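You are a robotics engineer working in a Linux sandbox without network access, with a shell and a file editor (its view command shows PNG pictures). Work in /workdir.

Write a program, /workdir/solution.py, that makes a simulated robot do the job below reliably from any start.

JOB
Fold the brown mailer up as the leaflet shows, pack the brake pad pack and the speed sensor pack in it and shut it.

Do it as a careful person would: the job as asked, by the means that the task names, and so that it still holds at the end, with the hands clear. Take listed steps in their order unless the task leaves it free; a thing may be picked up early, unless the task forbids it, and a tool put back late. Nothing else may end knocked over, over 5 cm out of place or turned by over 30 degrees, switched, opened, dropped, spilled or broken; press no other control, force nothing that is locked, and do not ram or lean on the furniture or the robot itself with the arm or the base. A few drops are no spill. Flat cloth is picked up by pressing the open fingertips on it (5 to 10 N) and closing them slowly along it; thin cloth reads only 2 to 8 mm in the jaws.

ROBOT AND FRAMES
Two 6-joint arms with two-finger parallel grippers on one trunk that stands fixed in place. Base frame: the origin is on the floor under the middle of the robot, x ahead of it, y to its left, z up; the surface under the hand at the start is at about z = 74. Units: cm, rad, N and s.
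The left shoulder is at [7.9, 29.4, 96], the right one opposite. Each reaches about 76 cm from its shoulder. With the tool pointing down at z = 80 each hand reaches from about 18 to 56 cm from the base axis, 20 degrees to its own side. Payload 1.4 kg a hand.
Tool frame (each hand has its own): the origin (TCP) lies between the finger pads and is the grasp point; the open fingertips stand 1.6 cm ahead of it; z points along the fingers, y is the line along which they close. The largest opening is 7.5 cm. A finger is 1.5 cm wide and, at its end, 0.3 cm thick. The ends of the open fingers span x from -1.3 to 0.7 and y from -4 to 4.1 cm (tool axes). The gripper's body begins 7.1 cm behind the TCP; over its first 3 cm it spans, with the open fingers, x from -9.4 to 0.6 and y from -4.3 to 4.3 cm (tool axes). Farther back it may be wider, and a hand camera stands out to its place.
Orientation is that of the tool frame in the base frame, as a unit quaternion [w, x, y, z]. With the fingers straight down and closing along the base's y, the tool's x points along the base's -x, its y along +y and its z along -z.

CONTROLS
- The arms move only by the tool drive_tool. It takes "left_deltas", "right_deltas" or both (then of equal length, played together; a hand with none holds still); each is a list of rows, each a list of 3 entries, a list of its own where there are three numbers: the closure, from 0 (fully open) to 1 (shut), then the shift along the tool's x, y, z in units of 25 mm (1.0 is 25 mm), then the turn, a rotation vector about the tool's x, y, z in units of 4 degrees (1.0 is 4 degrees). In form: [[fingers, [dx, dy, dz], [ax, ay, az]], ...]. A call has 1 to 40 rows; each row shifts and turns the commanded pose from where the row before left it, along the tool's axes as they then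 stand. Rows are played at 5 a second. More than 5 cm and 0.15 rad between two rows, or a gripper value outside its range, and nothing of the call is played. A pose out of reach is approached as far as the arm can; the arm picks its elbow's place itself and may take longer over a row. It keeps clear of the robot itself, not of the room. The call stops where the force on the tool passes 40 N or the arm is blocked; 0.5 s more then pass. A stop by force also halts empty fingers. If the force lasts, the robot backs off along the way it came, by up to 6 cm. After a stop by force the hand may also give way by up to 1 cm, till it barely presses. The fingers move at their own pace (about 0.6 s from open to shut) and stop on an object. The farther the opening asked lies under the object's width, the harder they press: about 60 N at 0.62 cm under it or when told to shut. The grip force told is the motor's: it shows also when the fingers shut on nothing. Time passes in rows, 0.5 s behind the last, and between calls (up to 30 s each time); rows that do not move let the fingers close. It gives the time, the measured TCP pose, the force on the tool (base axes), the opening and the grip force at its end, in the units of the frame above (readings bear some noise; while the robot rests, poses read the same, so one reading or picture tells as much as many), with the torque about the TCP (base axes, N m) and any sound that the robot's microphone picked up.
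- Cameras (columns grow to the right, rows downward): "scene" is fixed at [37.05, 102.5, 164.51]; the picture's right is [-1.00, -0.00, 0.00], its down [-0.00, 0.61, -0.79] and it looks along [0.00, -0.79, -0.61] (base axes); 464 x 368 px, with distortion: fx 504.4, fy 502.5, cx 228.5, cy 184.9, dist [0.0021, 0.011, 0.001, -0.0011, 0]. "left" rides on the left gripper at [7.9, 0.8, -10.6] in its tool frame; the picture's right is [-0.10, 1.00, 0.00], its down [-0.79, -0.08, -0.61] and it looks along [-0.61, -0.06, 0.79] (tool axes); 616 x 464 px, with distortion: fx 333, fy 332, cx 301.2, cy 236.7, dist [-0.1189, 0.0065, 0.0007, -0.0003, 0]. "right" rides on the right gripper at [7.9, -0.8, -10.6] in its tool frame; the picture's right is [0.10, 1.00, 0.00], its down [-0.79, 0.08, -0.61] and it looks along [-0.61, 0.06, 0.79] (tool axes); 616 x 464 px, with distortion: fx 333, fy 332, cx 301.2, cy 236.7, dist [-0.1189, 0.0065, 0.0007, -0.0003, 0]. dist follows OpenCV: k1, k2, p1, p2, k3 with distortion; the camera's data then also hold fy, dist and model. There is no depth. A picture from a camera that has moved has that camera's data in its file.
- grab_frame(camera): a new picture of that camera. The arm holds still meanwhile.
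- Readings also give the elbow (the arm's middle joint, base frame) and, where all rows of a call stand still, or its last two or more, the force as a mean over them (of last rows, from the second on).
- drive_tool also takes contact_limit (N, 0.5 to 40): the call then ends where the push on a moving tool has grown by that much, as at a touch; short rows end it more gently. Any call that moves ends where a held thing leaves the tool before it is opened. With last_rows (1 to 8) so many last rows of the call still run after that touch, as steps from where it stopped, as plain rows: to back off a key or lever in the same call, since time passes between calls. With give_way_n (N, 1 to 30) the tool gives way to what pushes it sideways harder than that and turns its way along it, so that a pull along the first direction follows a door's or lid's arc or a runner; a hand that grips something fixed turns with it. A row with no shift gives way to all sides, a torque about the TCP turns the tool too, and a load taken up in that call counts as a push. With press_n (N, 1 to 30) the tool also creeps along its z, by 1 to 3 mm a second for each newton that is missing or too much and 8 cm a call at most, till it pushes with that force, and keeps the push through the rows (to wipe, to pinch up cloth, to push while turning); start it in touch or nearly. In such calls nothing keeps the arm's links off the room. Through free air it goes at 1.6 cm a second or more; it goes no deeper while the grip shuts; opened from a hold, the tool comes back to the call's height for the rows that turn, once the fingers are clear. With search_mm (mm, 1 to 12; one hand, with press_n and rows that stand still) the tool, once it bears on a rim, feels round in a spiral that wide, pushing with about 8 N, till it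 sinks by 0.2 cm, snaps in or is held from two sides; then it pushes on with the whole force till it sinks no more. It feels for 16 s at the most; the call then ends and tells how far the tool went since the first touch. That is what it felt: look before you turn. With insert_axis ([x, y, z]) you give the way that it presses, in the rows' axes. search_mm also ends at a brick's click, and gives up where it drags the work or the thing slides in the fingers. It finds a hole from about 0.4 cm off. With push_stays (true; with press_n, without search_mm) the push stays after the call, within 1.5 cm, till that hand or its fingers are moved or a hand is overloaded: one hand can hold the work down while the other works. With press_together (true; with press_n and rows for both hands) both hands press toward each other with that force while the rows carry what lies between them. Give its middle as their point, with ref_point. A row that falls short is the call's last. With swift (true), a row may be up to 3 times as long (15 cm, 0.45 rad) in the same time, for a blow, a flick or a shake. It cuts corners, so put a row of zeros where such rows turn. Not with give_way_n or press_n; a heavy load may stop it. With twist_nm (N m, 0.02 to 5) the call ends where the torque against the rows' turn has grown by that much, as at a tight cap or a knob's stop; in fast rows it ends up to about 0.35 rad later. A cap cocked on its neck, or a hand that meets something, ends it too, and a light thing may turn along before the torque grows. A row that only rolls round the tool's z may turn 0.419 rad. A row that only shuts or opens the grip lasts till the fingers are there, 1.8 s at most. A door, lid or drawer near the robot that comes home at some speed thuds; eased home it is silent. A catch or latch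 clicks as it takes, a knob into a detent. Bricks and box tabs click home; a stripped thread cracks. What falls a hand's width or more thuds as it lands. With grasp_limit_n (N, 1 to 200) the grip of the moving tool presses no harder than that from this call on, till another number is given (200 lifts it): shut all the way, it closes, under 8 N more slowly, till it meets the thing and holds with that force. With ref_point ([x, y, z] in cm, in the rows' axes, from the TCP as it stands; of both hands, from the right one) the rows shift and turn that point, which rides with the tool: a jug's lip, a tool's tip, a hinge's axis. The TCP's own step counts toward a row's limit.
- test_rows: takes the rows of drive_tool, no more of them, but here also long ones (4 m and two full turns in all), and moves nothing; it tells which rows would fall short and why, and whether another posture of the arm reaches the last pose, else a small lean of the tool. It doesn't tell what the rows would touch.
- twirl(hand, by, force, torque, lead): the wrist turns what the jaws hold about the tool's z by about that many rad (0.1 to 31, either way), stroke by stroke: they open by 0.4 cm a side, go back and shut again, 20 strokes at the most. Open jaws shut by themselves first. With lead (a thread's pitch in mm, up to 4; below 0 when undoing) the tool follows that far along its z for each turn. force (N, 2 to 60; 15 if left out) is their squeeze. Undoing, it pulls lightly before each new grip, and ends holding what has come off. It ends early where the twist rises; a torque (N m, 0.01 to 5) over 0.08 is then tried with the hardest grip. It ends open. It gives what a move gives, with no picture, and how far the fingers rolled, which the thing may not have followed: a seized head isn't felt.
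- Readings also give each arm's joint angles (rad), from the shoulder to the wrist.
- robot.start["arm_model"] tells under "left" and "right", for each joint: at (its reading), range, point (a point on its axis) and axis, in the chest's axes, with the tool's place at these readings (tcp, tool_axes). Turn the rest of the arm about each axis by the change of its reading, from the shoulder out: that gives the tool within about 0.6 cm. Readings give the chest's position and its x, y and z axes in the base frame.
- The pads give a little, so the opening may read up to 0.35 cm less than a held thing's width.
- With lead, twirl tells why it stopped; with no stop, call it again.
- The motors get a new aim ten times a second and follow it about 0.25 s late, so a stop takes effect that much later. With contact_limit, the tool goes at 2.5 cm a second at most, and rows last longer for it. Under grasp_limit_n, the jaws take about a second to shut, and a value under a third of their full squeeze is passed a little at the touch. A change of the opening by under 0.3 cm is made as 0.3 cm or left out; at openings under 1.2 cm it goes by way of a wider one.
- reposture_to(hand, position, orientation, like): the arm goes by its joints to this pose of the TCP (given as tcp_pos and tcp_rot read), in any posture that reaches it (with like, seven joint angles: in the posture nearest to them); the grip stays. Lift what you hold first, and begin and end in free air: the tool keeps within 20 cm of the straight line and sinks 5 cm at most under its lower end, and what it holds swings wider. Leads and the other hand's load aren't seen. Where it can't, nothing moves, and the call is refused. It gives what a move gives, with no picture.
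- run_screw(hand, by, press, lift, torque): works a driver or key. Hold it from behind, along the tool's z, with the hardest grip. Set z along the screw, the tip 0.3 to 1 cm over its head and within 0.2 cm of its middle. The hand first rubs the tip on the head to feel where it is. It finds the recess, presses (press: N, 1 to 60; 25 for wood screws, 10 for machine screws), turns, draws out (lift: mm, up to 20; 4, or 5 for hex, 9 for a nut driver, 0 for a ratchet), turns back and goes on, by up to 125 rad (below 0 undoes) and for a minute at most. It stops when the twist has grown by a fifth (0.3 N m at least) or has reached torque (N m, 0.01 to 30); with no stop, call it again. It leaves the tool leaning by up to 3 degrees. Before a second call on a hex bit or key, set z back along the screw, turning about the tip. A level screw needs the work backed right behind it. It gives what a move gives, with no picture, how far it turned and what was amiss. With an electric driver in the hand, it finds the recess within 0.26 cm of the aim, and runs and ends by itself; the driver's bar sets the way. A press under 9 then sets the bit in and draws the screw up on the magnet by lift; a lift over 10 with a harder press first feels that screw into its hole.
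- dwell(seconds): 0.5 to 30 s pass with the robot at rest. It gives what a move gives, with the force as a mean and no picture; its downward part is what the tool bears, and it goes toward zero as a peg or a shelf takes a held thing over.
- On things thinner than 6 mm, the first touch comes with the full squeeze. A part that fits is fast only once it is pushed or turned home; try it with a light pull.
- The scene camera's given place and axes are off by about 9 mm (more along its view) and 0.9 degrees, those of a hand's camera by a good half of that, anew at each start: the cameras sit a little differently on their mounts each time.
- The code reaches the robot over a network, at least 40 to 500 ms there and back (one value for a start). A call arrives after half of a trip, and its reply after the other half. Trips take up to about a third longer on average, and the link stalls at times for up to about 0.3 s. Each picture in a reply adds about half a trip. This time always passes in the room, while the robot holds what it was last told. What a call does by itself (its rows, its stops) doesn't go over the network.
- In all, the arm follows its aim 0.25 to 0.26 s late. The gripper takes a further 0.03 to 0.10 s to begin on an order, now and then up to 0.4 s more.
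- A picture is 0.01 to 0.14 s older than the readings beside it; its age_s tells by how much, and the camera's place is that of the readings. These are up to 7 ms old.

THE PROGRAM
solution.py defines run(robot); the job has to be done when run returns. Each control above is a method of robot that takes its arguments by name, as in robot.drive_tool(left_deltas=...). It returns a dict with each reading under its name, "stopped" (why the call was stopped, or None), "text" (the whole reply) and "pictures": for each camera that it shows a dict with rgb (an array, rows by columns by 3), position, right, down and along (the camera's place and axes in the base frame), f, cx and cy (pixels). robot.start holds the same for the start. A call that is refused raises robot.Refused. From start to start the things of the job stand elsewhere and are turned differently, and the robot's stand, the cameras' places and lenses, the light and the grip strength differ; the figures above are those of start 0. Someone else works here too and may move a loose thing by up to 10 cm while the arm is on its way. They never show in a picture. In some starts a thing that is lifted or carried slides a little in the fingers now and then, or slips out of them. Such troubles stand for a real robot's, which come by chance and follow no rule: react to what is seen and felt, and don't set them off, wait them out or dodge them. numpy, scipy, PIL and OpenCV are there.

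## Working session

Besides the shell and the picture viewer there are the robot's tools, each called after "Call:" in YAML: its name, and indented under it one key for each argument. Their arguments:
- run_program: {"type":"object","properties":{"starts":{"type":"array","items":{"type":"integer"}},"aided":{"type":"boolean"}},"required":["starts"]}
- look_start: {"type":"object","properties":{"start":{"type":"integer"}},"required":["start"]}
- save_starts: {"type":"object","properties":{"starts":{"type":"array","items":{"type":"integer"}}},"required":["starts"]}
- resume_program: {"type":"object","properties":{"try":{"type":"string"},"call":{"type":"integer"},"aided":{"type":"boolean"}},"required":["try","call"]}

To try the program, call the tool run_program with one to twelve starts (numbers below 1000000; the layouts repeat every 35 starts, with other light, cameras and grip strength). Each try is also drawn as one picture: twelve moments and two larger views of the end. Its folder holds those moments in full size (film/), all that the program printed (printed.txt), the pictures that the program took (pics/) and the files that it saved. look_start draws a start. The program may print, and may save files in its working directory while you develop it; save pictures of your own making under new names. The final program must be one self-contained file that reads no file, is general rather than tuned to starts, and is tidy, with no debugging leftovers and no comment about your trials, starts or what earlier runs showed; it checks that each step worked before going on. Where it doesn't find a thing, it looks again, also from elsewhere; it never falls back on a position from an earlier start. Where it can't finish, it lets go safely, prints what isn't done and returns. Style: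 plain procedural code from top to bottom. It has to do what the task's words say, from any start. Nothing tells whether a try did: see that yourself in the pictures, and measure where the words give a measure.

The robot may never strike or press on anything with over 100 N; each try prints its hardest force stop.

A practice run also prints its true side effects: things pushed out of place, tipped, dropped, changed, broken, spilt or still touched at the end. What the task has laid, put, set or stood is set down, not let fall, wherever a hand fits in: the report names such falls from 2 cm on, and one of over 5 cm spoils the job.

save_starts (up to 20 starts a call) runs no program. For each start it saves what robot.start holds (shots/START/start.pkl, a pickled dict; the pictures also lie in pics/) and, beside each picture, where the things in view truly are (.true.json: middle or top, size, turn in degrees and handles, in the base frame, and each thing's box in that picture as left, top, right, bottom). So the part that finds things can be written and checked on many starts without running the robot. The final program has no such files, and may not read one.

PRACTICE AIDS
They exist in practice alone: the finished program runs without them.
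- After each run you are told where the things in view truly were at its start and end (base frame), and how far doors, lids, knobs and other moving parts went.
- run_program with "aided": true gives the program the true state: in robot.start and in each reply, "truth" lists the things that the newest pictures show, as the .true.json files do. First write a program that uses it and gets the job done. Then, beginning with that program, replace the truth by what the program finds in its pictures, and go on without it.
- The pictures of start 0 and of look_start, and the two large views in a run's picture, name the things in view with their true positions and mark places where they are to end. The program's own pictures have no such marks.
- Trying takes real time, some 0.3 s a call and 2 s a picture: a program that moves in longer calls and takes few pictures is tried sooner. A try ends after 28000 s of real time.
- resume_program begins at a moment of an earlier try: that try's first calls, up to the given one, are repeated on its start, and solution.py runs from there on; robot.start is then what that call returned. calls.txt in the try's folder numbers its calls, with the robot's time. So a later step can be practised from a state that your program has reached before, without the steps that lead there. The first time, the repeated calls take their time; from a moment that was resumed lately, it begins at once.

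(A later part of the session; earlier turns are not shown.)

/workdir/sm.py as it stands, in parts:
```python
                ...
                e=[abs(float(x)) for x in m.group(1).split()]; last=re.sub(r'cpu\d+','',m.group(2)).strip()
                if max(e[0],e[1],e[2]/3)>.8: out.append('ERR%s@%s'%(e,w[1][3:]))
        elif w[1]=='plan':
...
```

Call:
run_program:
  starts: [1,4,5,7,0,6]
  aided: true

```text
start 1: the program ran to its end; ended at 1648 s after 706 calls; force stops 0; side effects: none; picture: runs/114_start1/film.png
truly, at the start (base frame, cm): brown mailer middle [49.8, -9.5, 74.1], turned -114.0 degrees; brake pad pack middle [40.8, 19.3, 74.8], turned -9.0 degrees; brown mailer inside top [50.2, -9.7, 74.3], turned -114.0 degrees; speed sensor pack middle [54.4, -38.2, 74.8], turned 180.0 degrees; brown mailer right front ear middle [37.5, -16.5, 74.1], turned to -0.0 degrees (shut 90.0, open 0.0); brown mailer right inner wall middle [42.2, -26.5, 74.1], turned to 0.0 degrees (shut 90.0, open 0.0); brown mailer right wall top middle [43.5, -23.6, 74.1], turned to 0.0 degrees (shut 90.0, open 0.0); brown mailer right outer wall middle [44.8, -20.7, 74.1], turned to -0.0 degrees (shut 90.0, open 0.0); brown mailer front wall middle [42.1, -6.0, 74.1], turned to 0.0 degrees (shut 90.0, open 0.0); brown mailer right back ear middle [52.8, -23.4, 74.1], turned to 0.0 degrees (shut 90.0, open 0.0); brown mailer left front ear middle [46.9, 4.4, 74.1], turned to -0.0 degrees (shut 90.0, open 0.0); brown mailer back wall middle [57.7, -13.0, 74.1], turned to -0.0 degrees (shut 90.0, open 0.0); brown mailer right lid wing middle [61.2, -25.9, 74.1], turned to 0.0 degrees (shut 90.0, open 0.0); brown mailer left outer wall middle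 [54.9, 1.7, 74.1], turned to -0.0 degrees (shut 90.0, open 0.0); brown mailer left wall top middle [56.2, 4.6, 74.1], turned to 0.0 degrees (shut 90.0, open 0.0); brown mailer left inner wall middle [57.5, 7.5, 74.1], turned to 0.0 degrees (shut 90.0, open 0.0)
truly, at the end (base frame, cm): brown mailer left wall top middle [40.6, 9.4, 80.0], turned to 83.3 degrees (shut 90.0, open 0.0); brown mailer right wall top middle [41.2, -8.6, 80.0], turned to 81.6 degrees (shut 90.0, open 0.0); brown mailer left outer wall middle [40.6, 9.7, 77.1], turned to 89.6 degrees (shut 90.0, open 0.0); brown mailer left inner wall middle [40.6, 9.0, 77.2], turned to 95.9 degrees (shut 90.0, open 0.0); brown mailer left lid wing middle [40.7, 8.4, 77.7], turned to 93.7 degrees (shut 90.0, open 0.0); brown mailer right outer wall middle [41.2, -9.0, 77.1], turned to 89.6 degrees (shut 90.0, open 0.0); brown mailer right lid wing middle [41.2, -7.7, 77.7], turned to 93.1 degrees (shut 90.0, open 0.0); brown mailer right inner wall middle [41.2, -8.3, 77.2], turned to 97.6 degrees (shut 90.0, open 0.0); brown mailer lid middle [41.0, 0.4, 79.8], turned to 90.5 degrees (shut 90.0, open 0.0); brown mailer tuck flap middle [35.5, 0.2, 77.1], turned to 89.1 degrees (shut 90.0, open 0.0); brown mailer front wall middle [35.2, 0.2, 77.0], turned to 89.4 degrees (shut 90.0, open 0.0); brown mailer back wall middle [46.5, 0.6, 77.1], turned to 91.0 degrees (shut 90.0, open 0.0)
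truly, parts that move: brown mailer right front ear turns from 90 (shut) to 0 (open) degrees: -0 at the start, -15 to 172 on the way, 89.5 at the end; brown mailer right inner wall turns from 90 (shut) to 0 (open) degrees: 0 at the start, 0 to 110.5 on the way, 97.6 at the end; brown mailer right wall top turns from 90 (shut) to 0 (open) degrees: 0 at the start, -1.2 to 96.4 on the way, 81.6 at the end; brown mailer right outer wall turns from 90 (shut) to 0 (open) degrees: -0 at the start, -1.2 to 90.6 on the way, 89.6 at the end; brown mailer front wall turns from 90 (shut) to 0 (open) degrees: 0 at the start, -10.5 to 143.3 on the way, 89.4 at the end; brown mailer right back ear turns from 90 (shut) to 0 (open) degrees: 0 at the start, -0.2 to 154.9 on the way, 89.5 at the end; brown mailer left front ear turns from 90 (shut) to 0 (open) degrees: -0 at the start, -15 to 169.2 on the way, 89.5 at the end; brown mailer back wall turns from 90 (shut) to 0 (open) degrees: -0 at the start, -0 to 136 on the way, 91 at the end

start 4: the program ran to its end; ended at 1529 s after 759 calls; force stops 0; side effects: none; picture: runs/114_start4/film.png
truly, at the start (base frame, cm): brown mailer middle [45.1, -20.3, 74.1], turned 153.0 degrees; brake pad pack middle [61.9, -4.9, 74.8], turned -6.0 degrees; brown mailer inside top [45.0, -20.6, 74.3], turned 153.0 degrees; speed sensor pack middle [31.7, -59.2, 74.8], turned -96.0 degrees; brown mailer tuck flap middle [33.9, -42.5, 74.1], turned to -0.0 degrees (shut 90.0, open 0.0); brown mailer right lid wing middle [28.2, -30.8, 74.1], turned to 0.0 degrees (shut 90.0, open 0.0); brown mailer lid middle [37.5, -35.4, 74.1], turned to -0.0 degrees (shut 90.0, open 0.0); brown mailer back wall middle [41.3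, -27.9, 74.1], turned to -0.0 degrees (shut 90.0, open 0.0); brown mailer right back ear middle [31.1, -22.6, 74.1], turned to 0.0 degrees (shut 90.0, open 0.0); brown mailer left lid wing middle [46.7, -40.1, 74.1], turned to 0.0 degrees (shut 90.0, open 0.0); brown mailer left back ear middle [51.6, -33.0, 74.1], turned to 0.0 degrees (shut 90.0, open 0.0); brown mailer right outer wall middle [34.2, -14.7, 74.1], turned to -0.0 degrees (shut 90.0, open 0.0); brown mailer right wall top middle [31.3, -13.3, 74.1], turned to -0.0 degrees (shut 90.0, open 0.0); brown mailer right inner wall middle [28.5, -11.8, 74.1], turned to -0.0 degrees (shut 90.0, open 0.0); brown mailer left outer wall middle [56.1, -25.8, 74.1], turned to -0.0 degrees (shut 90.0, open 0.0); brown mailer left wall top middle [59.0, -27.3, 74.1], turned to 0.0 degrees (shut 90.0, open 0.0)
truly, at the end (base frame, cm): brown mailer right wall top middle [43.3, -14.7, 80.0], turned to 83.0 degrees (shut 90.0, open 0.0); brown mailer right outer wall middle [43.3, -15.1, 77.1], turned to 89.6 degrees (shut 90.0, open 0.0); brown mailer right lid wing middle [43.4, -13.9, 77.6], turned to 90.4 degrees (shut 90.0, open 0.0); brown mailer right inner wall middle [43.3, -14.3, 77.2], turned to 96.3 degrees (shut 90.0, open 0.0); brown mailer left wall top middle [44.5, 3.3, 80.0], turned to 80.7 degrees (shut 90.0, open 0.0); brown mailer lid middle [43.9, -5.7, 79.8], turned to 90.8 degrees (shut 90.0, open 0.0); brown mailer left outer wall middle [44.5, 3.6, 77.1], turned to 89.6 degrees (shut 90.0, open 0.0); brown mailer left inner wall middle [44.5, 2.9, 77.2], turned to 98.5 degrees (shut 90.0, open 0.0); brown mailer left lid wing middle [44.5, 2.4, 77.6], turned to 92.6 degrees (shut 90.0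, open 0.0); brown mailer tuck flap middle [38.5, -5.4, 77.0], turned to 88.8 degrees (shut 90.0, open 0.0); brown mailer front wall middle [38.2, -5.3, 77.0], turned to 89.3 degrees (shut 90.0, open 0.0); brown mailer back wall middle [49.5, -6.1, 77.1], turned to 91.1 degrees (shut 90.0, open 0.0); leaflet middle [70.9, -52.5, 87.3], turned -142.0 degrees
truly, parts that move: brown mailer tuck flap turns from 90 (shut) to 0 (open) degrees: -0 at the start, -0.3 to 133.3 on the way, 88.8 at the end; brown mailer right lid wing turns from 90 (shut) to 0 (open) degrees: 0 at the start, 0 to 159.5 on the way, 90.4 at the end; brown mailer lid turns from 90 (shut) to 0 (open) degrees: -0 at the start, -2.7 to 91.3 on the way, 90.8 at the end; brown mailer back wall turns from 90 (shut) to 0 (open) degrees: -0 at the start, -0 to 135.9 on the way, 91.1 at the end; brown mailer right back ear turns from 90 (shut) to 0 (open) degrees: 0 at the start, -0.1 to 157.4 on the way, 89.5 at the end; brown mailer left lid wing turns from 90 (shut) to 0 (open) degrees: 0 at the start, 0 to 163.3 on the way, 92.6 at the end; brown mailer left back ear turns from 90 (shut) to 0 (open) degrees: 0 at the start, -0.6 to 157.1 on the way, 89.5 at the end; brown mailer right outer wall turns from 90 (shut) to 0 (open) degrees: -0 at the start, -1.4 to 90.5 on the way, 89.6 at the end

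start 5: the program ran to its end; ended at 1695 s after 835 calls; force stops 3, the hardest at 41 N; side effects: none; picture: runs/114_start5/film.png
truly, at the start (base frame, cm): brown mailer middle [48.9, -6.0, 74.1], turned -7.0 degrees; brake pad pack middle [33.6, 19.2, 74.8], turned -171.0 degrees; brown mailer inside top [49.0, -5.6, 74.3], turned -7.0 degrees; speed sensor pack middle [41.5, -25.2, 74.8], turned 113.0 degrees; brown mailer left front ear middle [36.5, -13.0, 74.1], turned to -0.0 degrees (shut 90.0, open 0.0); brown mailer left back ear middle [38.5, 3.7, 74.1], turned to 0.0 degrees (shut 90.0, open 0.0); brown mailer left lid wing middle [40.6, 12.1, 74.1], turned to 0.0 degrees (shut 90.0, open 0.0); brown mailer front wall middle [47.9, -14.5, 74.1], turned to 0.0 degrees (shut 90.0, open 0.0); brown mailer left outer wall middle [36.7, -4.6, 74.1], turned to -0.0 degrees (shut 90.0, open 0.0); brown mailer left inner wall middle [30.4, -3.9, 74.1], turned to 0.0 degrees (shut 90.0, open 0.0); brown mailer left wall top middle [33.5, -4.2, 74.1], turned to 0.0 degrees (shut 90.0, open 0.0); brown mailer lid middle [50.9, 10.8, 74.1], turned to -0.0 degrees (shut 90.0, open 0.0); brown mailer back wall middle [49.9, 2.5, 74.1], turned to -0.0 degrees (shut 90.0, open 0.0); brown mailer tuck flap middle [51.8, 18.8, 74.1], turned to -0.0 degrees (shut 90.0, open 0.0); brown mailer right front ear middle [59.4, -15.7, 74.1], turned to -0.0 degrees (shut 90.0, open 0.0); brown mailer right outer wall middle [61.1, -7.4, 74.1], turned to -0.0 degrees (shut 90.0, open 0.0)
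truly, at the end (base frame, cm): brown mailer left wall top middle [40.7, 8.8, 80.0], turned to 82.6 degrees (shut 90.0, open 0.0); brown mailer right wall top middle [40.3, -9.3, 80.0], turned to 85.6 degrees (shut 90.0, open 0.0); brown mailer left outer wall middle [40.7, 9.1, 77.1], turned to 89.6 degrees (shut 90.0, open 0.0); brown mailer left lid wing middle [40.7, 7.9, 77.7], turned to 93.0 degrees (shut 90.0, open 0.0); brown mailer left inner wall middle [40.7, 8.4, 77.2], turned to 96.6 degrees (shut 90.0, open 0.0); brown mailer right outer wall middle [40.3, -9.6, 77.1], turned to 89.5 degrees (shut 90.0, open 0.0); brown mailer right lid wing middle [40.4, -8.4, 77.7], turned to 91.3 degrees (shut 90.0, open 0.0); brown mailer right inner wall middle [40.3, -8.9, 77.2], turned to 93.7 degrees (shut 90.0, open 0.0); brown mailer lid middle [40.5, -0.2, 79.8], turned to 90.5 degrees (shut 90.0, open 0.0); brown mailer tuck flap middle [35.1, -0.1, 77.1], turned to 89.1 degrees (shut 90.0, open 0.0); brown mailer front wall middle [34.8, -0.1, 77.0], turned to 89.3 degrees (shut 90.0, open 0.0); brown mailer back wall middle [46.1, -0.3, 77.1], turned to 91.1 degrees (shut 90.0, open 0.0)
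truly, parts that move: brown mailer left front ear turns from 90 (shut) to 0 (open) degrees: -0 at the start, -17.1 to 168.5 on the way, 89.5 at the end; brown mailer left back ear turns from 90 (shut) to 0 (open) degrees: 0 at the start, -0.2 to 158.3 on the way, 89.5 at the end; brown mailer left lid wing turns from 90 (shut) to 0 (open) degrees: 0 at the start, 0 to 164.2 on the way, 93 at the end; brown mailer front wall turns from 90 (shut) to 0 (open) degrees: 0 at the start, -9.5 to 144.2 on the way, 89.3 at the end; brown mailer left outer wall turns from 90 (shut) to 0 (open) degrees: -0 at the start, -1.2 to 90.5 on the way, 89.6 at the end; brown mailer left inner wall turns from 90 (shut) to 0 (open) degrees: 0 at the start, 0 to 110.9 on the way, 96.6 at the end; brown mailer left wall top turns from 90 (shut) to 0 (open) degrees: 0 at the start, 0 to 99.6 on the way, 82.6 at the end; brown mailer lid turns from 90 (shut) to 0 (open) degrees: -0 at the start, -2.1 to 91.3 on the way, 90.5 at the end
set the brake pad pack aside: the pack has moved
lock a side wall: the right hand was held up
lock a side wall: the left hand was held up
lock a side wall: the left hand was held up
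lock a side wall: the left hand was held up

start 7: the program ran to its end; ended at 1455 s after 758 calls; force stops 0; side effects: none; picture: runs/114_start7/film.png
truly, at the start (base frame, cm): brown mailer middle [30.7, -22.2, 74.1], turned -129.0 degrees; brake pad pack middle [58.4, -17.5, 74.8], turned -28.0 degrees; brown mailer inside top [31.0, -22.4, 74.3], turned -129.0 degrees; speed sensor pack middle [24.6, -50.2, 74.8], turned -131.0 degrees; brown mailer right outer wall middle [23.0, -31.7, 74.1], turned to -0.0 degrees (shut 90.0, open 0.0); brown mailer right back ear middle [30.1, -36.4, 74.1], turned to 0.0 degrees (shut 90.0, open 0.0); brown mailer right wall top middle [21.0, -34.3, 74.1], turned to 0.0 degrees (shut 90.0, open 0.0); brown mailer right inner wall middle [19.0, -36.7, 74.1], turned to 0.0 degrees (shut 90.0, open 0.0); brown mailer left front ear middle [31.3, -7.9, 74.1], turned to -0.0 degrees (shut 90.0, open 0.0); brown mailer right front ear middle [16.9, -25.9, 74.1], turned to -0.0 degrees (shut 90.0, open 0.0); brown mailer back wall middle [37.4, -27.5, 74.1], turned to -0.0 degrees (shut 90.0, open 0.0); brown mailer right lid wing middle [37.5, -40.9, 74.1], turned to 0.0 degrees (shut 90.0, open 0.0); brown mailer left wall top middle [40.3, -10.1, 74.1], turned to 0.0 degrees (shut 90.0, open 0.0); brown mailer left inner wall middle [42.3, -7.6, 74.1], turned to 0.0 degrees (shut 90.0, open 0.0); brown mailer left outer wall middle [38.3, -12.6, 74.1], turned to -0.0 degrees (shut 90.0, open 0.0); brown mailer front wall middle [24.0, -16.8, 74.1], turned to 0.0 degrees (shut 90.0, open 0.0)
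truly, at the end (base frame, cm): brown mailer right wall top middle [41.4, -15.0, 80.0], turned to 82.4 degrees (shut 90.0, open 0.0); brown mailer right outer wall middle [41.4, -15.3, 77.1], turned to 89.6 degrees (shut 90.0, open 0.0); brown mailer right lid wing middle [41.5, -14.1, 77.6], turned to 90.6 degrees (shut 90.0, open 0.0); brown mailer right inner wall middle [41.4, -14.6, 77.2], turned to 96.8 degrees (shut 90.0, open 0.0); brown mailer left wall top middle [42.5, 3.0, 80.0], turned to 84.4 degrees (shut 90.0, open 0.0); brown mailer lid middle [42.0, -6.0, 79.7], turned to 91.1 degrees (shut 90.0, open 0.0); brown mailer left outer wall middle [42.5, 3.4, 77.1], turned to 89.5 degrees (shut 90.0, open 0.0); brown mailer left lid wing middle [42.5, 2.2, 77.6], turned to 90.6 degrees (shut 90.0, open 0.0); brown mailer left inner wall middle [42.5, 2.6, 77.2], turned to 94.9 degrees (shut 90.0, open 0.0); brown mailer front wall middle [36.3, -5.6, 77.0], turned to 89.3 degrees (shut 90.0, open 0.0); brown mailer tuck flap middle [36.6, -5.6, 77.0], turned to 88.5 degrees (shut 90.0, open 0.0); brown mailer back wall middle [47.5, -6.3, 77.1], turned to 91.1 degrees (shut 90.0, open 0.0); leaflet middle [67.4, -43.6, 87.3], turned -120.0 degrees
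truly, parts that move: brown mailer right outer wall turns from 90 (shut) to 0 (open) degrees: -0 at the start, -1.4 to 90.5 on the way, 89.6 at the end; brown mailer right back ear turns from 90 (shut) to 0 (open) degrees: 0 at the start, -0.2 to 154.9 on the way, 89.5 at the end; brown mailer right wall top turns from 90 (shut) to 0 (open) degrees: 0 at the start, 0 to 97.8 on the way, 82.4 at the end; brown mailer right inner wall turns from 90 (shut) to 0 (open) degrees: 0 at the start, 0 to 110.3 on the way, 96.8 at the end; brown mailer left front ear turns from 90 (shut) to 0 (open) degrees: -0 at the start, -20.6 to 171.5 on the way, 89.5 at the end; brown mailer right front ear turns from 90 (shut) to 0 (open) degrees: -0 at the start, -20.6 to 170.2 on the way, 89.5 at the end; brown mailer back wall turns from 90 (shut) to 0 (open) degrees: -0 at the start, -0 to 135 on the way, 91.1 at the end; brown mailer right lid wing turns from 90 (shut) to 0 (open) degrees: 0 at the start, -9.8 to 161 on the way, 90.6 at the end
lock a side wall: the right hand was held up

start 0: the program ran to its end; ended at 1338 s after 727 calls; force stops 0; side effects: none; picture: runs/114_start0/film.png
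truly, at the start (base frame, cm): brown mailer middle [40.3, 8.5, 74.1], turned 168.0 degrees; brake pad pack middle [36.1, 30.3, 74.8], turned 172.0 degrees; brown mailer inside top [40.3, 8.1, 74.3], turned 168.0 degrees; speed sensor pack middle [41.0, -34.0, 74.8], turned -33.0 degrees; brown mailer lid middle [36.9, -8.1, 74.1], turned to -0.0 degrees (shut 90.0, open 0.0); brown mailer right lid wing middle [26.8, -6.1, 74.1], turned to 0.0 degrees (shut 90.0, open 0.0); brown mailer tuck flap middle [35.3, -16.0, 74.1], turned to -0.0 degrees (shut 90.0, open 0.0); brown mailer back wall middle [38.6, 0.1, 74.1], turned to -0.0 degrees (shut 90.0, open 0.0); brown mailer right front ear middle [30.8, 19.0, 74.1], turned to -0.0 degrees (shut 90.0, open 0.0); brown mailer right back ear middle [27.4, 2.5, 74.1], turned to 0.0 degrees (shut 90.0, open 0.0); brown mailer front wall middle [42.1, 16.8, 74.1], turned to 0.0 degrees (shut 90.0, open 0.0); brown mailer left lid wing middle [47.0, -10.3, 74.1], turned to 0.0 degrees (shut 90.0, open 0.0); brown mailer right outer wall middle [28.3, 10.9, 74.1], turned to -0.0 degrees (shut 90.0, open 0.0); brown mailer right wall top middle [25.2, 11.6, 74.1], turned to -0.0 degrees (shut 90.0, open 0.0); brown mailer right inner wall middle [22.1, 12.2, 74.1], turned to 0.0 degrees (shut 90.0, open 0.0); brown mailer left back ear middle [49.9, -2.1, 74.1], turned to 0.0 degrees (shut 90.0, open 0.0)
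truly, at the end (base frame, cm): brown mailer left wall top middle [38.8, 9.3, 80.0], turned to 80.5 degrees (shut 90.0, open 0.0); brown mailer right wall top middle [39.7, -8.8, 80.0], turned to 80.3 degrees (shut 90.0, open 0.0); brown mailer left outer wall middle [38.8, 9.6, 77.1], turned to 89.6 degrees (shut 90.0, open 0.0); brown mailer left lid wing middle [38.9, 8.5, 77.6], turned to 90.0 degrees (shut 90.0, open 0.0); brown mailer left inner wall middle [38.9, 8.9, 77.2], turned to 98.7 degrees (shut 90.0, open 0.0); brown mailer right outer wall middle [39.7, -9.1, 77.1], turned to 89.6 degrees (shut 90.0, open 0.0); brown mailer right inner wall middle [39.7, -8.4, 77.2], turned to 98.9 degrees (shut 90.0, open 0.0); brown mailer right lid wing middle [39.7, -7.9, 77.6], turned to 91.6 degrees (shut 90.0, open 0.0); brown mailer lid middle [39.3, 0.3, 79.7], turned to 91.2 degrees (shut 90.0, open 0.0); brown mailer back wall middle [44.8, 0.5, 77.1], turned to 91.1 degrees (shut 90.0, open 0.0); brown mailer front wall middle [33.6, 0.0, 77.0], turned to 89.3 degrees (shut 90.0, open 0.0); brown mailer tuck flap middle [33.9, 0.0, 76.9], turned to 88.5 degrees (shut 90.0, open 0.0)
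truly, parts that move: brown mailer lid turns from 90 (shut) to 0 (open) degrees: -0 at the start, -3.3 to 91.2 on the way, 91.2 at the end; brown mailer right lid wing turns from 90 (shut) to 0 (open) degrees: 0 at the start, -1.5 to 161.6 on the way, 91.6 at the end; brown mailer tuck flap turns from 90 (shut) to 0 (open) degrees: -0 at the start, -0 to 145.4 on the way, 88.5 at the end; brown mailer back wall turns from 90 (shut) to 0 (open) degrees: -0 at the start, -0.1 to 134.7 on the way, 91.1 at the end; brown mailer right front ear turns from 90 (shut) to 0 (open) degrees: -0 at the start, -5.4 to 170.5 on the way, 89.5 at the end; brown mailer right back ear turns from 90 (shut) to 0 (open) degrees: 0 at the start, -0.2 to 153.1 on the way, 89.5 at the end; brown mailer front wall turns from 90 (shut) to 0 (open) degrees: 0 at the start, -8.1 to 138.6 on the way, 89.3 at the end; brown mailer left lid wing turns from 90 (shut) to 0 (open) degrees: 0 at the start, 0 to 159.4 on the way, 90 at the end
fold the back ear: the hands find no room for this

start 6: the program ran to its end; ended at 384 s after 178 calls; force stops 1, the hardest at 40 N; side effects: none; picture: runs/114_start6/film.png
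truly, at the start (base frame, cm): brown mailer middle [43.7, -11.3, 74.1], turned -117.0 degrees; brake pad pack middle [55.4, 14.2, 74.8], turned -55.0 degrees; brown mailer inside top [44.1, -11.5, 74.3], turned -117.0 degrees; speed sensor pack middle [52.9, -39.2, 74.8], turned 157.0 degrees; brown mailer right inner wall middle [35.2, -27.9, 74.1], turned to 0.0 degrees (shut 90.0, open 0.0); folded riding shorts middle [48.8, 69.0, 76.4], turned -89.0 degrees; brown mailer right wall top middle [36.7, -25.1, 74.1], turned to 0.0 degrees (shut 90.0, open 0.0); folded riding shorts middle [48.1, 69.3, 74.8], turned -91.0 degrees; brown mailer right outer wall middle [38.1, -22.2, 74.1], turned to -0.0 degrees (shut 90.0, open 0.0); brown mailer right back ear middle [46.0, -25.4, 74.1], turned to 0.0 degrees (shut 90.0, open 0.0)
truly, at the end (base frame, cm): brown mailer middle [42.0, -2.9, 77.4], turned 152.0 degrees; brake pad pack middle [38.5, 41.8, 74.8], turned 20.0 degrees; brown mailer inside top [41.8, -3.2, 77.3], turned 152.0 degrees; speed sensor pack middle [36.1, -47.7, 74.8], turned 150.0 degrees; brown mailer right front ear middle [35.0, 8.5, 82.3], turned to 0.1 degrees (shut 90.0, open 0.0); brown mailer tuck flap middle [30.9, -24.1, 74.2], turned to 0.1 degrees (shut 90.0, open 0.0); brown mailer left lid wing middle [43.8, -21.9, 74.2], turned to 0.4 degrees (shut 90.0, open 0.0); brown mailer lid middle [34.6, -17.0, 74.2], turned to 0.3 degrees (shut 90.0, open 0.0); brown mailer front wall middle [45.2, 3.3, 82.4], turned to 3.1 degrees (shut 90.0, open 0.0); brown mailer left back ear middle [48.8, -14.7, 74.2], turned to 1.3 degrees (shut 90.0, open 0.0); brown mailer back wall middle [38.5, -9.6, 74.2], turned to 34.2 degrees (shut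 90.0, open 0.0); brown mailer right lid wing middle [25.4, -12.3, 74.2], turned to 0.3 degrees (shut 90.0, open 0.0); brown mailer left outer wall middle [52.9, -8.5, 77.4], turned to 1.3 degrees (shut 90.0, open 0.0); brown mailer right inner wall middle [25.4, 5.7, 77.5], turned to -0.0 degrees (shut 90.0, open 0.0); brown mailer right wall top middle [28.3, 4.3, 77.4], turned to -0.0 degrees (shut 90.0, open 0.0); brown mailer right outer wall middle [31.1, 2.8, 77.4], turned to 0.5 degrees (shut 90.0, open 0.0)
truly, parts that move: brown mailer right inner wall turns from 90 (shut) to 0 (open) degrees: 0 at the start, 0 to 0 on the way, -0 at the end; brown mailer right wall top turns from 90 (shut) to 0 (open) degrees: 0 at the start, 0 to 0 on the way, -0 at the end; brown mailer right outer wall turns from 90 (shut) to 0 (open) degrees: -0 at the start, -0 to 2.6 on the way, 0.5 at the end; brown mailer right back ear turns from 90 (shut) to 0 (open) degrees: 0 at the start, 0 to 1.3 on the way, 1.3 at the end; brown mailer left front ear turns from 90 (shut) to 0 (open) degrees: -0 at the start, -0 to 0.2 on the way, 0.2 at the end; brown mailer front wall turns from 90 (shut) to 0 (open) degrees: 0 at the start, -0.1 to 16 on the way, 3.1 at the end; brown mailer left outer wall turns from 90 (shut) to 0 (open) degrees: -0 at the start, -0 to 3.9 on the way, 1.3 at the end; brown mailer left wall top turns from 90 (shut) to 0 (open) degrees: 0 at the start, 0 to 0 on the way, -0 at the end
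raise the front and back walls: the left hand was held up
raise the front and back walls: the hands find no room for this
raise the front and back walls: the hands find no room for this
raise the front and back walls: the hands find no room for this
GAVE UP could not raise the front and back walls
```

```bash
cd /workdir; sed -i 's/>.8: out.append/>1.6: out.append/' sm.py; python3 sm.py 114
```

```text
== 114_start0 setbrakpadpackasid{}48; setspeesenspackasid{}69; turnblan{}87; #lay_out t211
   raisfronandbackwall{front=65/63 back=62/63 base=0/0}155; brinboxhome{}174; brinboxhome{}188; stanfronwallup{fe-=-6/-1 fe+=-7/-1}222; #fold_front_and_back t414
   foldbackear{fe-=-6/-1 fe+=-5/-1 be+=85/85}238; foldfronear{fe-=-6/-1 fe+=95/94}244; !fold the back ear: the hands find no room for this foldbackear{be-=1/1}249; brinboxhome{}268; foldbackear{be-=90/88}283; foldfronear{fe-=96/95}289; #fold_ears t575
   raissidewall{outer-=47/44}305; raissidewall{top-=1/5 outer+=41/40}330; H:click, click locksidewall{top-=1/5 top+=70/80 fe+=94/90}392; brinboxhome{wing+=34/38 top-=2/5}411; H:click, click locksidewall{top-=66/80 fe-=94/90 inner-=111/99}481; #fold_sides t928
   packbrakpadpack{wing+=34/37}514; packspeesenspack{wing+=33/37}545; #pack_both t1028
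   creatuck{wing+=33/37 tuck=30/34}577; foldtuck{wing+=33/37 tuck=65/67}588; foldwing{wing+=33/37 wing-=90/90}637; foldwing{wing-=84/90 wing+=90/92}676; #fold_lid t1259
   shutlid{wing-=83/90}722; #shut_lid t1326
  
== 114_start1 setbrakpadpackasid{}48; setspeesenspackasid{}71; turnblan{}90; turnblan{}107; #lay_out t328
   raisfronandbackwall{back=64/65 front=66/65 base=0/0}173; brinboxhome{}191; brinboxhome{}209; stanfronwallup{fe-=-7/-1 fe+=-7/-1}242; #fold_front_and_back t575
   foldbackear{fe-=-6/-1 fe+=-5/-1 be+=87/87}258; foldfronear{fe-=-6/-1 fe+=97/96}264; foldbackear{fe-=-5/-1 be-=89/88}282; foldfronear{fe-=95/94}288; #fold_ears t727
   raissidewall{outer-=46/45}305; raissidewall{top-=1/5 outer+=39/39}329; H:click, click locksidewall{top-=1/5 wing+=32/36 top+=66/80 fe+=96/90}392; brinboxhome{top-=1/5}408; H:click, click locksidewall{wing+=40/36 wing-=4/0 top-=76/83 fe-=93/90 inner-=100/96}465; #fold_sides t1130
   packbrakpadpack{}490; packspeesenspack{}514; #pack_both t1234
   creatuck{tuck=27/33}541; foldtuck{tuck=67/67}552; foldwing{wing+=32/36 wing-=93/94}602; foldwing{wing+=92/93}639; #fold_lid t1514
   p0.32 shutlid{}690; shutlid{}701; #shut_lid t1632
  
== 114_start4 setbrakpadpackasid{}45; turnblan{}65; turnblan{}82; turnblan{}99; #lay_out t292
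   raisfronandbackwall{front=66/64 back=62/63 base=0/0}171; brinboxhome{}186; brinboxhome{}205; stanfronwallup{}244; #fold_front_and_back t518
   foldbackear{be+=90/87}259; ERR[1.7, 0.0, 0.8]@261 foldfronear{fe+=97/96}265; foldbackear{be-=86/87}283; foldfronear{fe-=90/95}289; #fold_ears t655
   raissidewall{fe-=90/95 outer-=46/43}302; raissidewall{outer-=46/42 top-=1/6 outer+=41/40}328; H:click, click locksidewall{top+=66/82 top-=1/6 inner+=111/97 fe+=94/90 be+=86/90}394; brinboxhome{top-=1/6}413; H:click, click locksidewall{wing-=5/0 top-=74/80 fe-=95/90}480; #fold_sides t1030
   packbrakpadpack{}508; packspeesenspack{}535; #pack_both t1127
   creatuck{tuck=34/34}560; foldtuck{tuck=66/66}570; foldwing{wing-=25/26}623; foldwing{wing-=94/93}658; foldwing{wing+=90/90}705; #fold_lid t1442
   shutlid{lid=92/91}754; #shut_lid t1516
  
== 114_start5 !set the brake pad pack aside: the pack has moved setbrakpadpackasid{}36; setbrakpadpackasid{}53; setspeesenspackasid{}73; turnblan{}90; #lay_out t242
   raisfronandbackwall{back=63/64 front=64/64 base=0/0}158; brinboxhome{}173; brinboxhome{}190; stanfronwallup{}224; #fold_front_and_back t458
   foldbackear{be+=84/83}237; foldfronear{fe+=96/95}243; foldbackear{be-=89/87}262; foldfronear{fe-=94/94}268; #fold_ears t594
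   raissidewall{outer-=42/42}280; raissidewall{outer+=36/36}305; !lock a side wall: the right hand was held up locksidewall{inner+=43/37 fe+=93/89}348; H:click, click locksidewall{}398; brinboxhome{inner+=98/94}417; STOP(t975 row 2 (left hand): the force on the tool passed its limit at) !lock a side wall: the left hand was held up locksidewall{top+=82/86 top-=82/70 inner+=98/94 outer-=94/90 fe-=93/90 inner-=97/10}481; STOP(t1056 row 19 (left hand): the force on the tool passed its limit a) !lock a side wall: the left hand was held up locksidewall{top+=82/85 inner+=98/94 fe-=93/90}514; brinboxhome{top-=65/70 top+=82/85 fe-=93/90 inner+=98/94}532; STOP(t1169 row 17 (left hand): the force on the tool passed its limit a) !lock a side wall: the left hand was held up locksidewall{top+=82/85 fe-=93/89 inner+=98/94}565; H:click, click locksidewall{top+=82/86 top-=70/82 inner+=98/94 fe-=93/90 inner-=106/97}609; #fold_sides t1276
   packbrakpadpack{top+=82/86 inner+=98/94}635; packspeesenspack{top+=82/86 inner+=98/94}665; #pack_both t1372
   creatuck{top+=82/86 tuck=28/33 inner+=98/94}692; foldtuck{top+=82/86 tuck=65/66 inner+=98/94}703; foldwing{wing-=92/93 top+=82/86 inner+=98/94}745; foldwing{wing+=90/91 top+=82/86 inner+=98/94}783; #fold_lid t1607
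   shutlid{top+=82/86 inner+=98/94}830; #shut_lid t1681
  
== 114_start6 setbrakpadpackasid{}50; setspeesenspackasid{}66; turnblan{}84; turnblan{}101; #lay_out t288
   STOP(t346 row 18 (right hand): the force on the tool passed its limit ) !raise the front and back walls: the left hand was held up raisfronandbackwall{front=4/3 back=35/34 base=34/34}169; !raise the front and back walls: the hands find no room for this raisfronandbackwall{front=4/3 back=35/34 base=34/34}171; !raise the front and back walls: the hands find no room for this raisfronandbackwall{front=4/3 back=35/34 base=34/34}173; !raise the front and back walls: the hands find no room for this raisfronandbackwall{front=4/3 back=35/34 base=34/34}175; !GAVE UP could not raise the front and back walls
== 114_start7 setbrakpadpackasid{}39; turnblan{}59; turnblan{}76; turnblan{}93; #lay_out t279
   raisfronandbackwall{front=65/63 back=62/63 base=0/0}165; brinboxhome{}184; brinboxhome{}203; stanfronwallup{}232; #fold_front_and_back t483
   foldbackear{be+=85/85}247; foldfronear{fe+=94/94}253; foldbackear{be-=89/88}271; foldfronear{fe-=-3/93}277; foldfronear{fe-=-3/98}283; foldfronear{fe-=100/101}289; #fold_ears t650
   raissidewall{outer-=44/41}301; raissidewall{top-=1/7 outer+=43/42}329; !lock a side wall: the right hand was held up locksidewall{inner+=40/37 top-=1/7}380; brinboxhome{top-=2/7 lid=0/-4}399; H:click, click locksidewall{top+=58/81 inner+=116/98 top-=2/6 be+=83/90 lid=0/-4}463; H:click, click locksidewall{lid=1/-4 top-=74/84 fe-=101/90}525; #fold_sides t1063
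   packbrakpadpack{lid=0/-4}551; packspeesenspack{lid=0/-4}579; #pack_both t1153
   creatuck{tuck=34/35}601; foldtuck{tuck=63/65}612; foldwing{wing-=90/91}666; foldwing{wing+=91/91 inner-=98/95}708; #fold_lid t1377
   shutlid{lid=83/91 inner-=98/95}753; #shut_lid t1443
  
```

```bash
cd /workdir; ls; wc -l src/*; cat mk.sh; cat exp_full.py
```

```text
cal0.pkl
cal10.pkl
cal_off.py
err0.pkl
err0.py
err1.py
exp.py
exp_a.py
exp_full.py
exp_lift.py
fit0.py
kin.py
kp.py
last.sh
lg.sh
lib0.py
mk.sh
mos.py
off.py
old
ov.py
ov2.py
pics
pr.sh
runs
shots
sm.py
solution.py
src
start0
sub.py
t.py
t2.py
tips0.py
tips1.py
top.py
tr.py
v
   290 src/a_arm.py
   140 src/d_model.py
   218 src/e_plan.py
   334 src/f_cam.py
   133 src/g_hands.py
   122 src/h_find.py
   160 src/i_packs.py
   114 src/j_place.py
   299 src/k_fold.py
   123 src/l_lid.py
   116 src/m_job.py
   130 src/x_dev.py
  2179 total
cd /workdir; cat src/[a-w]_*.py src/x_dev.py ${1:-exp.py} > solution.py
def run(robot):
    begin(robot); stages(0); wait(10); peek('end',('left','right'))
```

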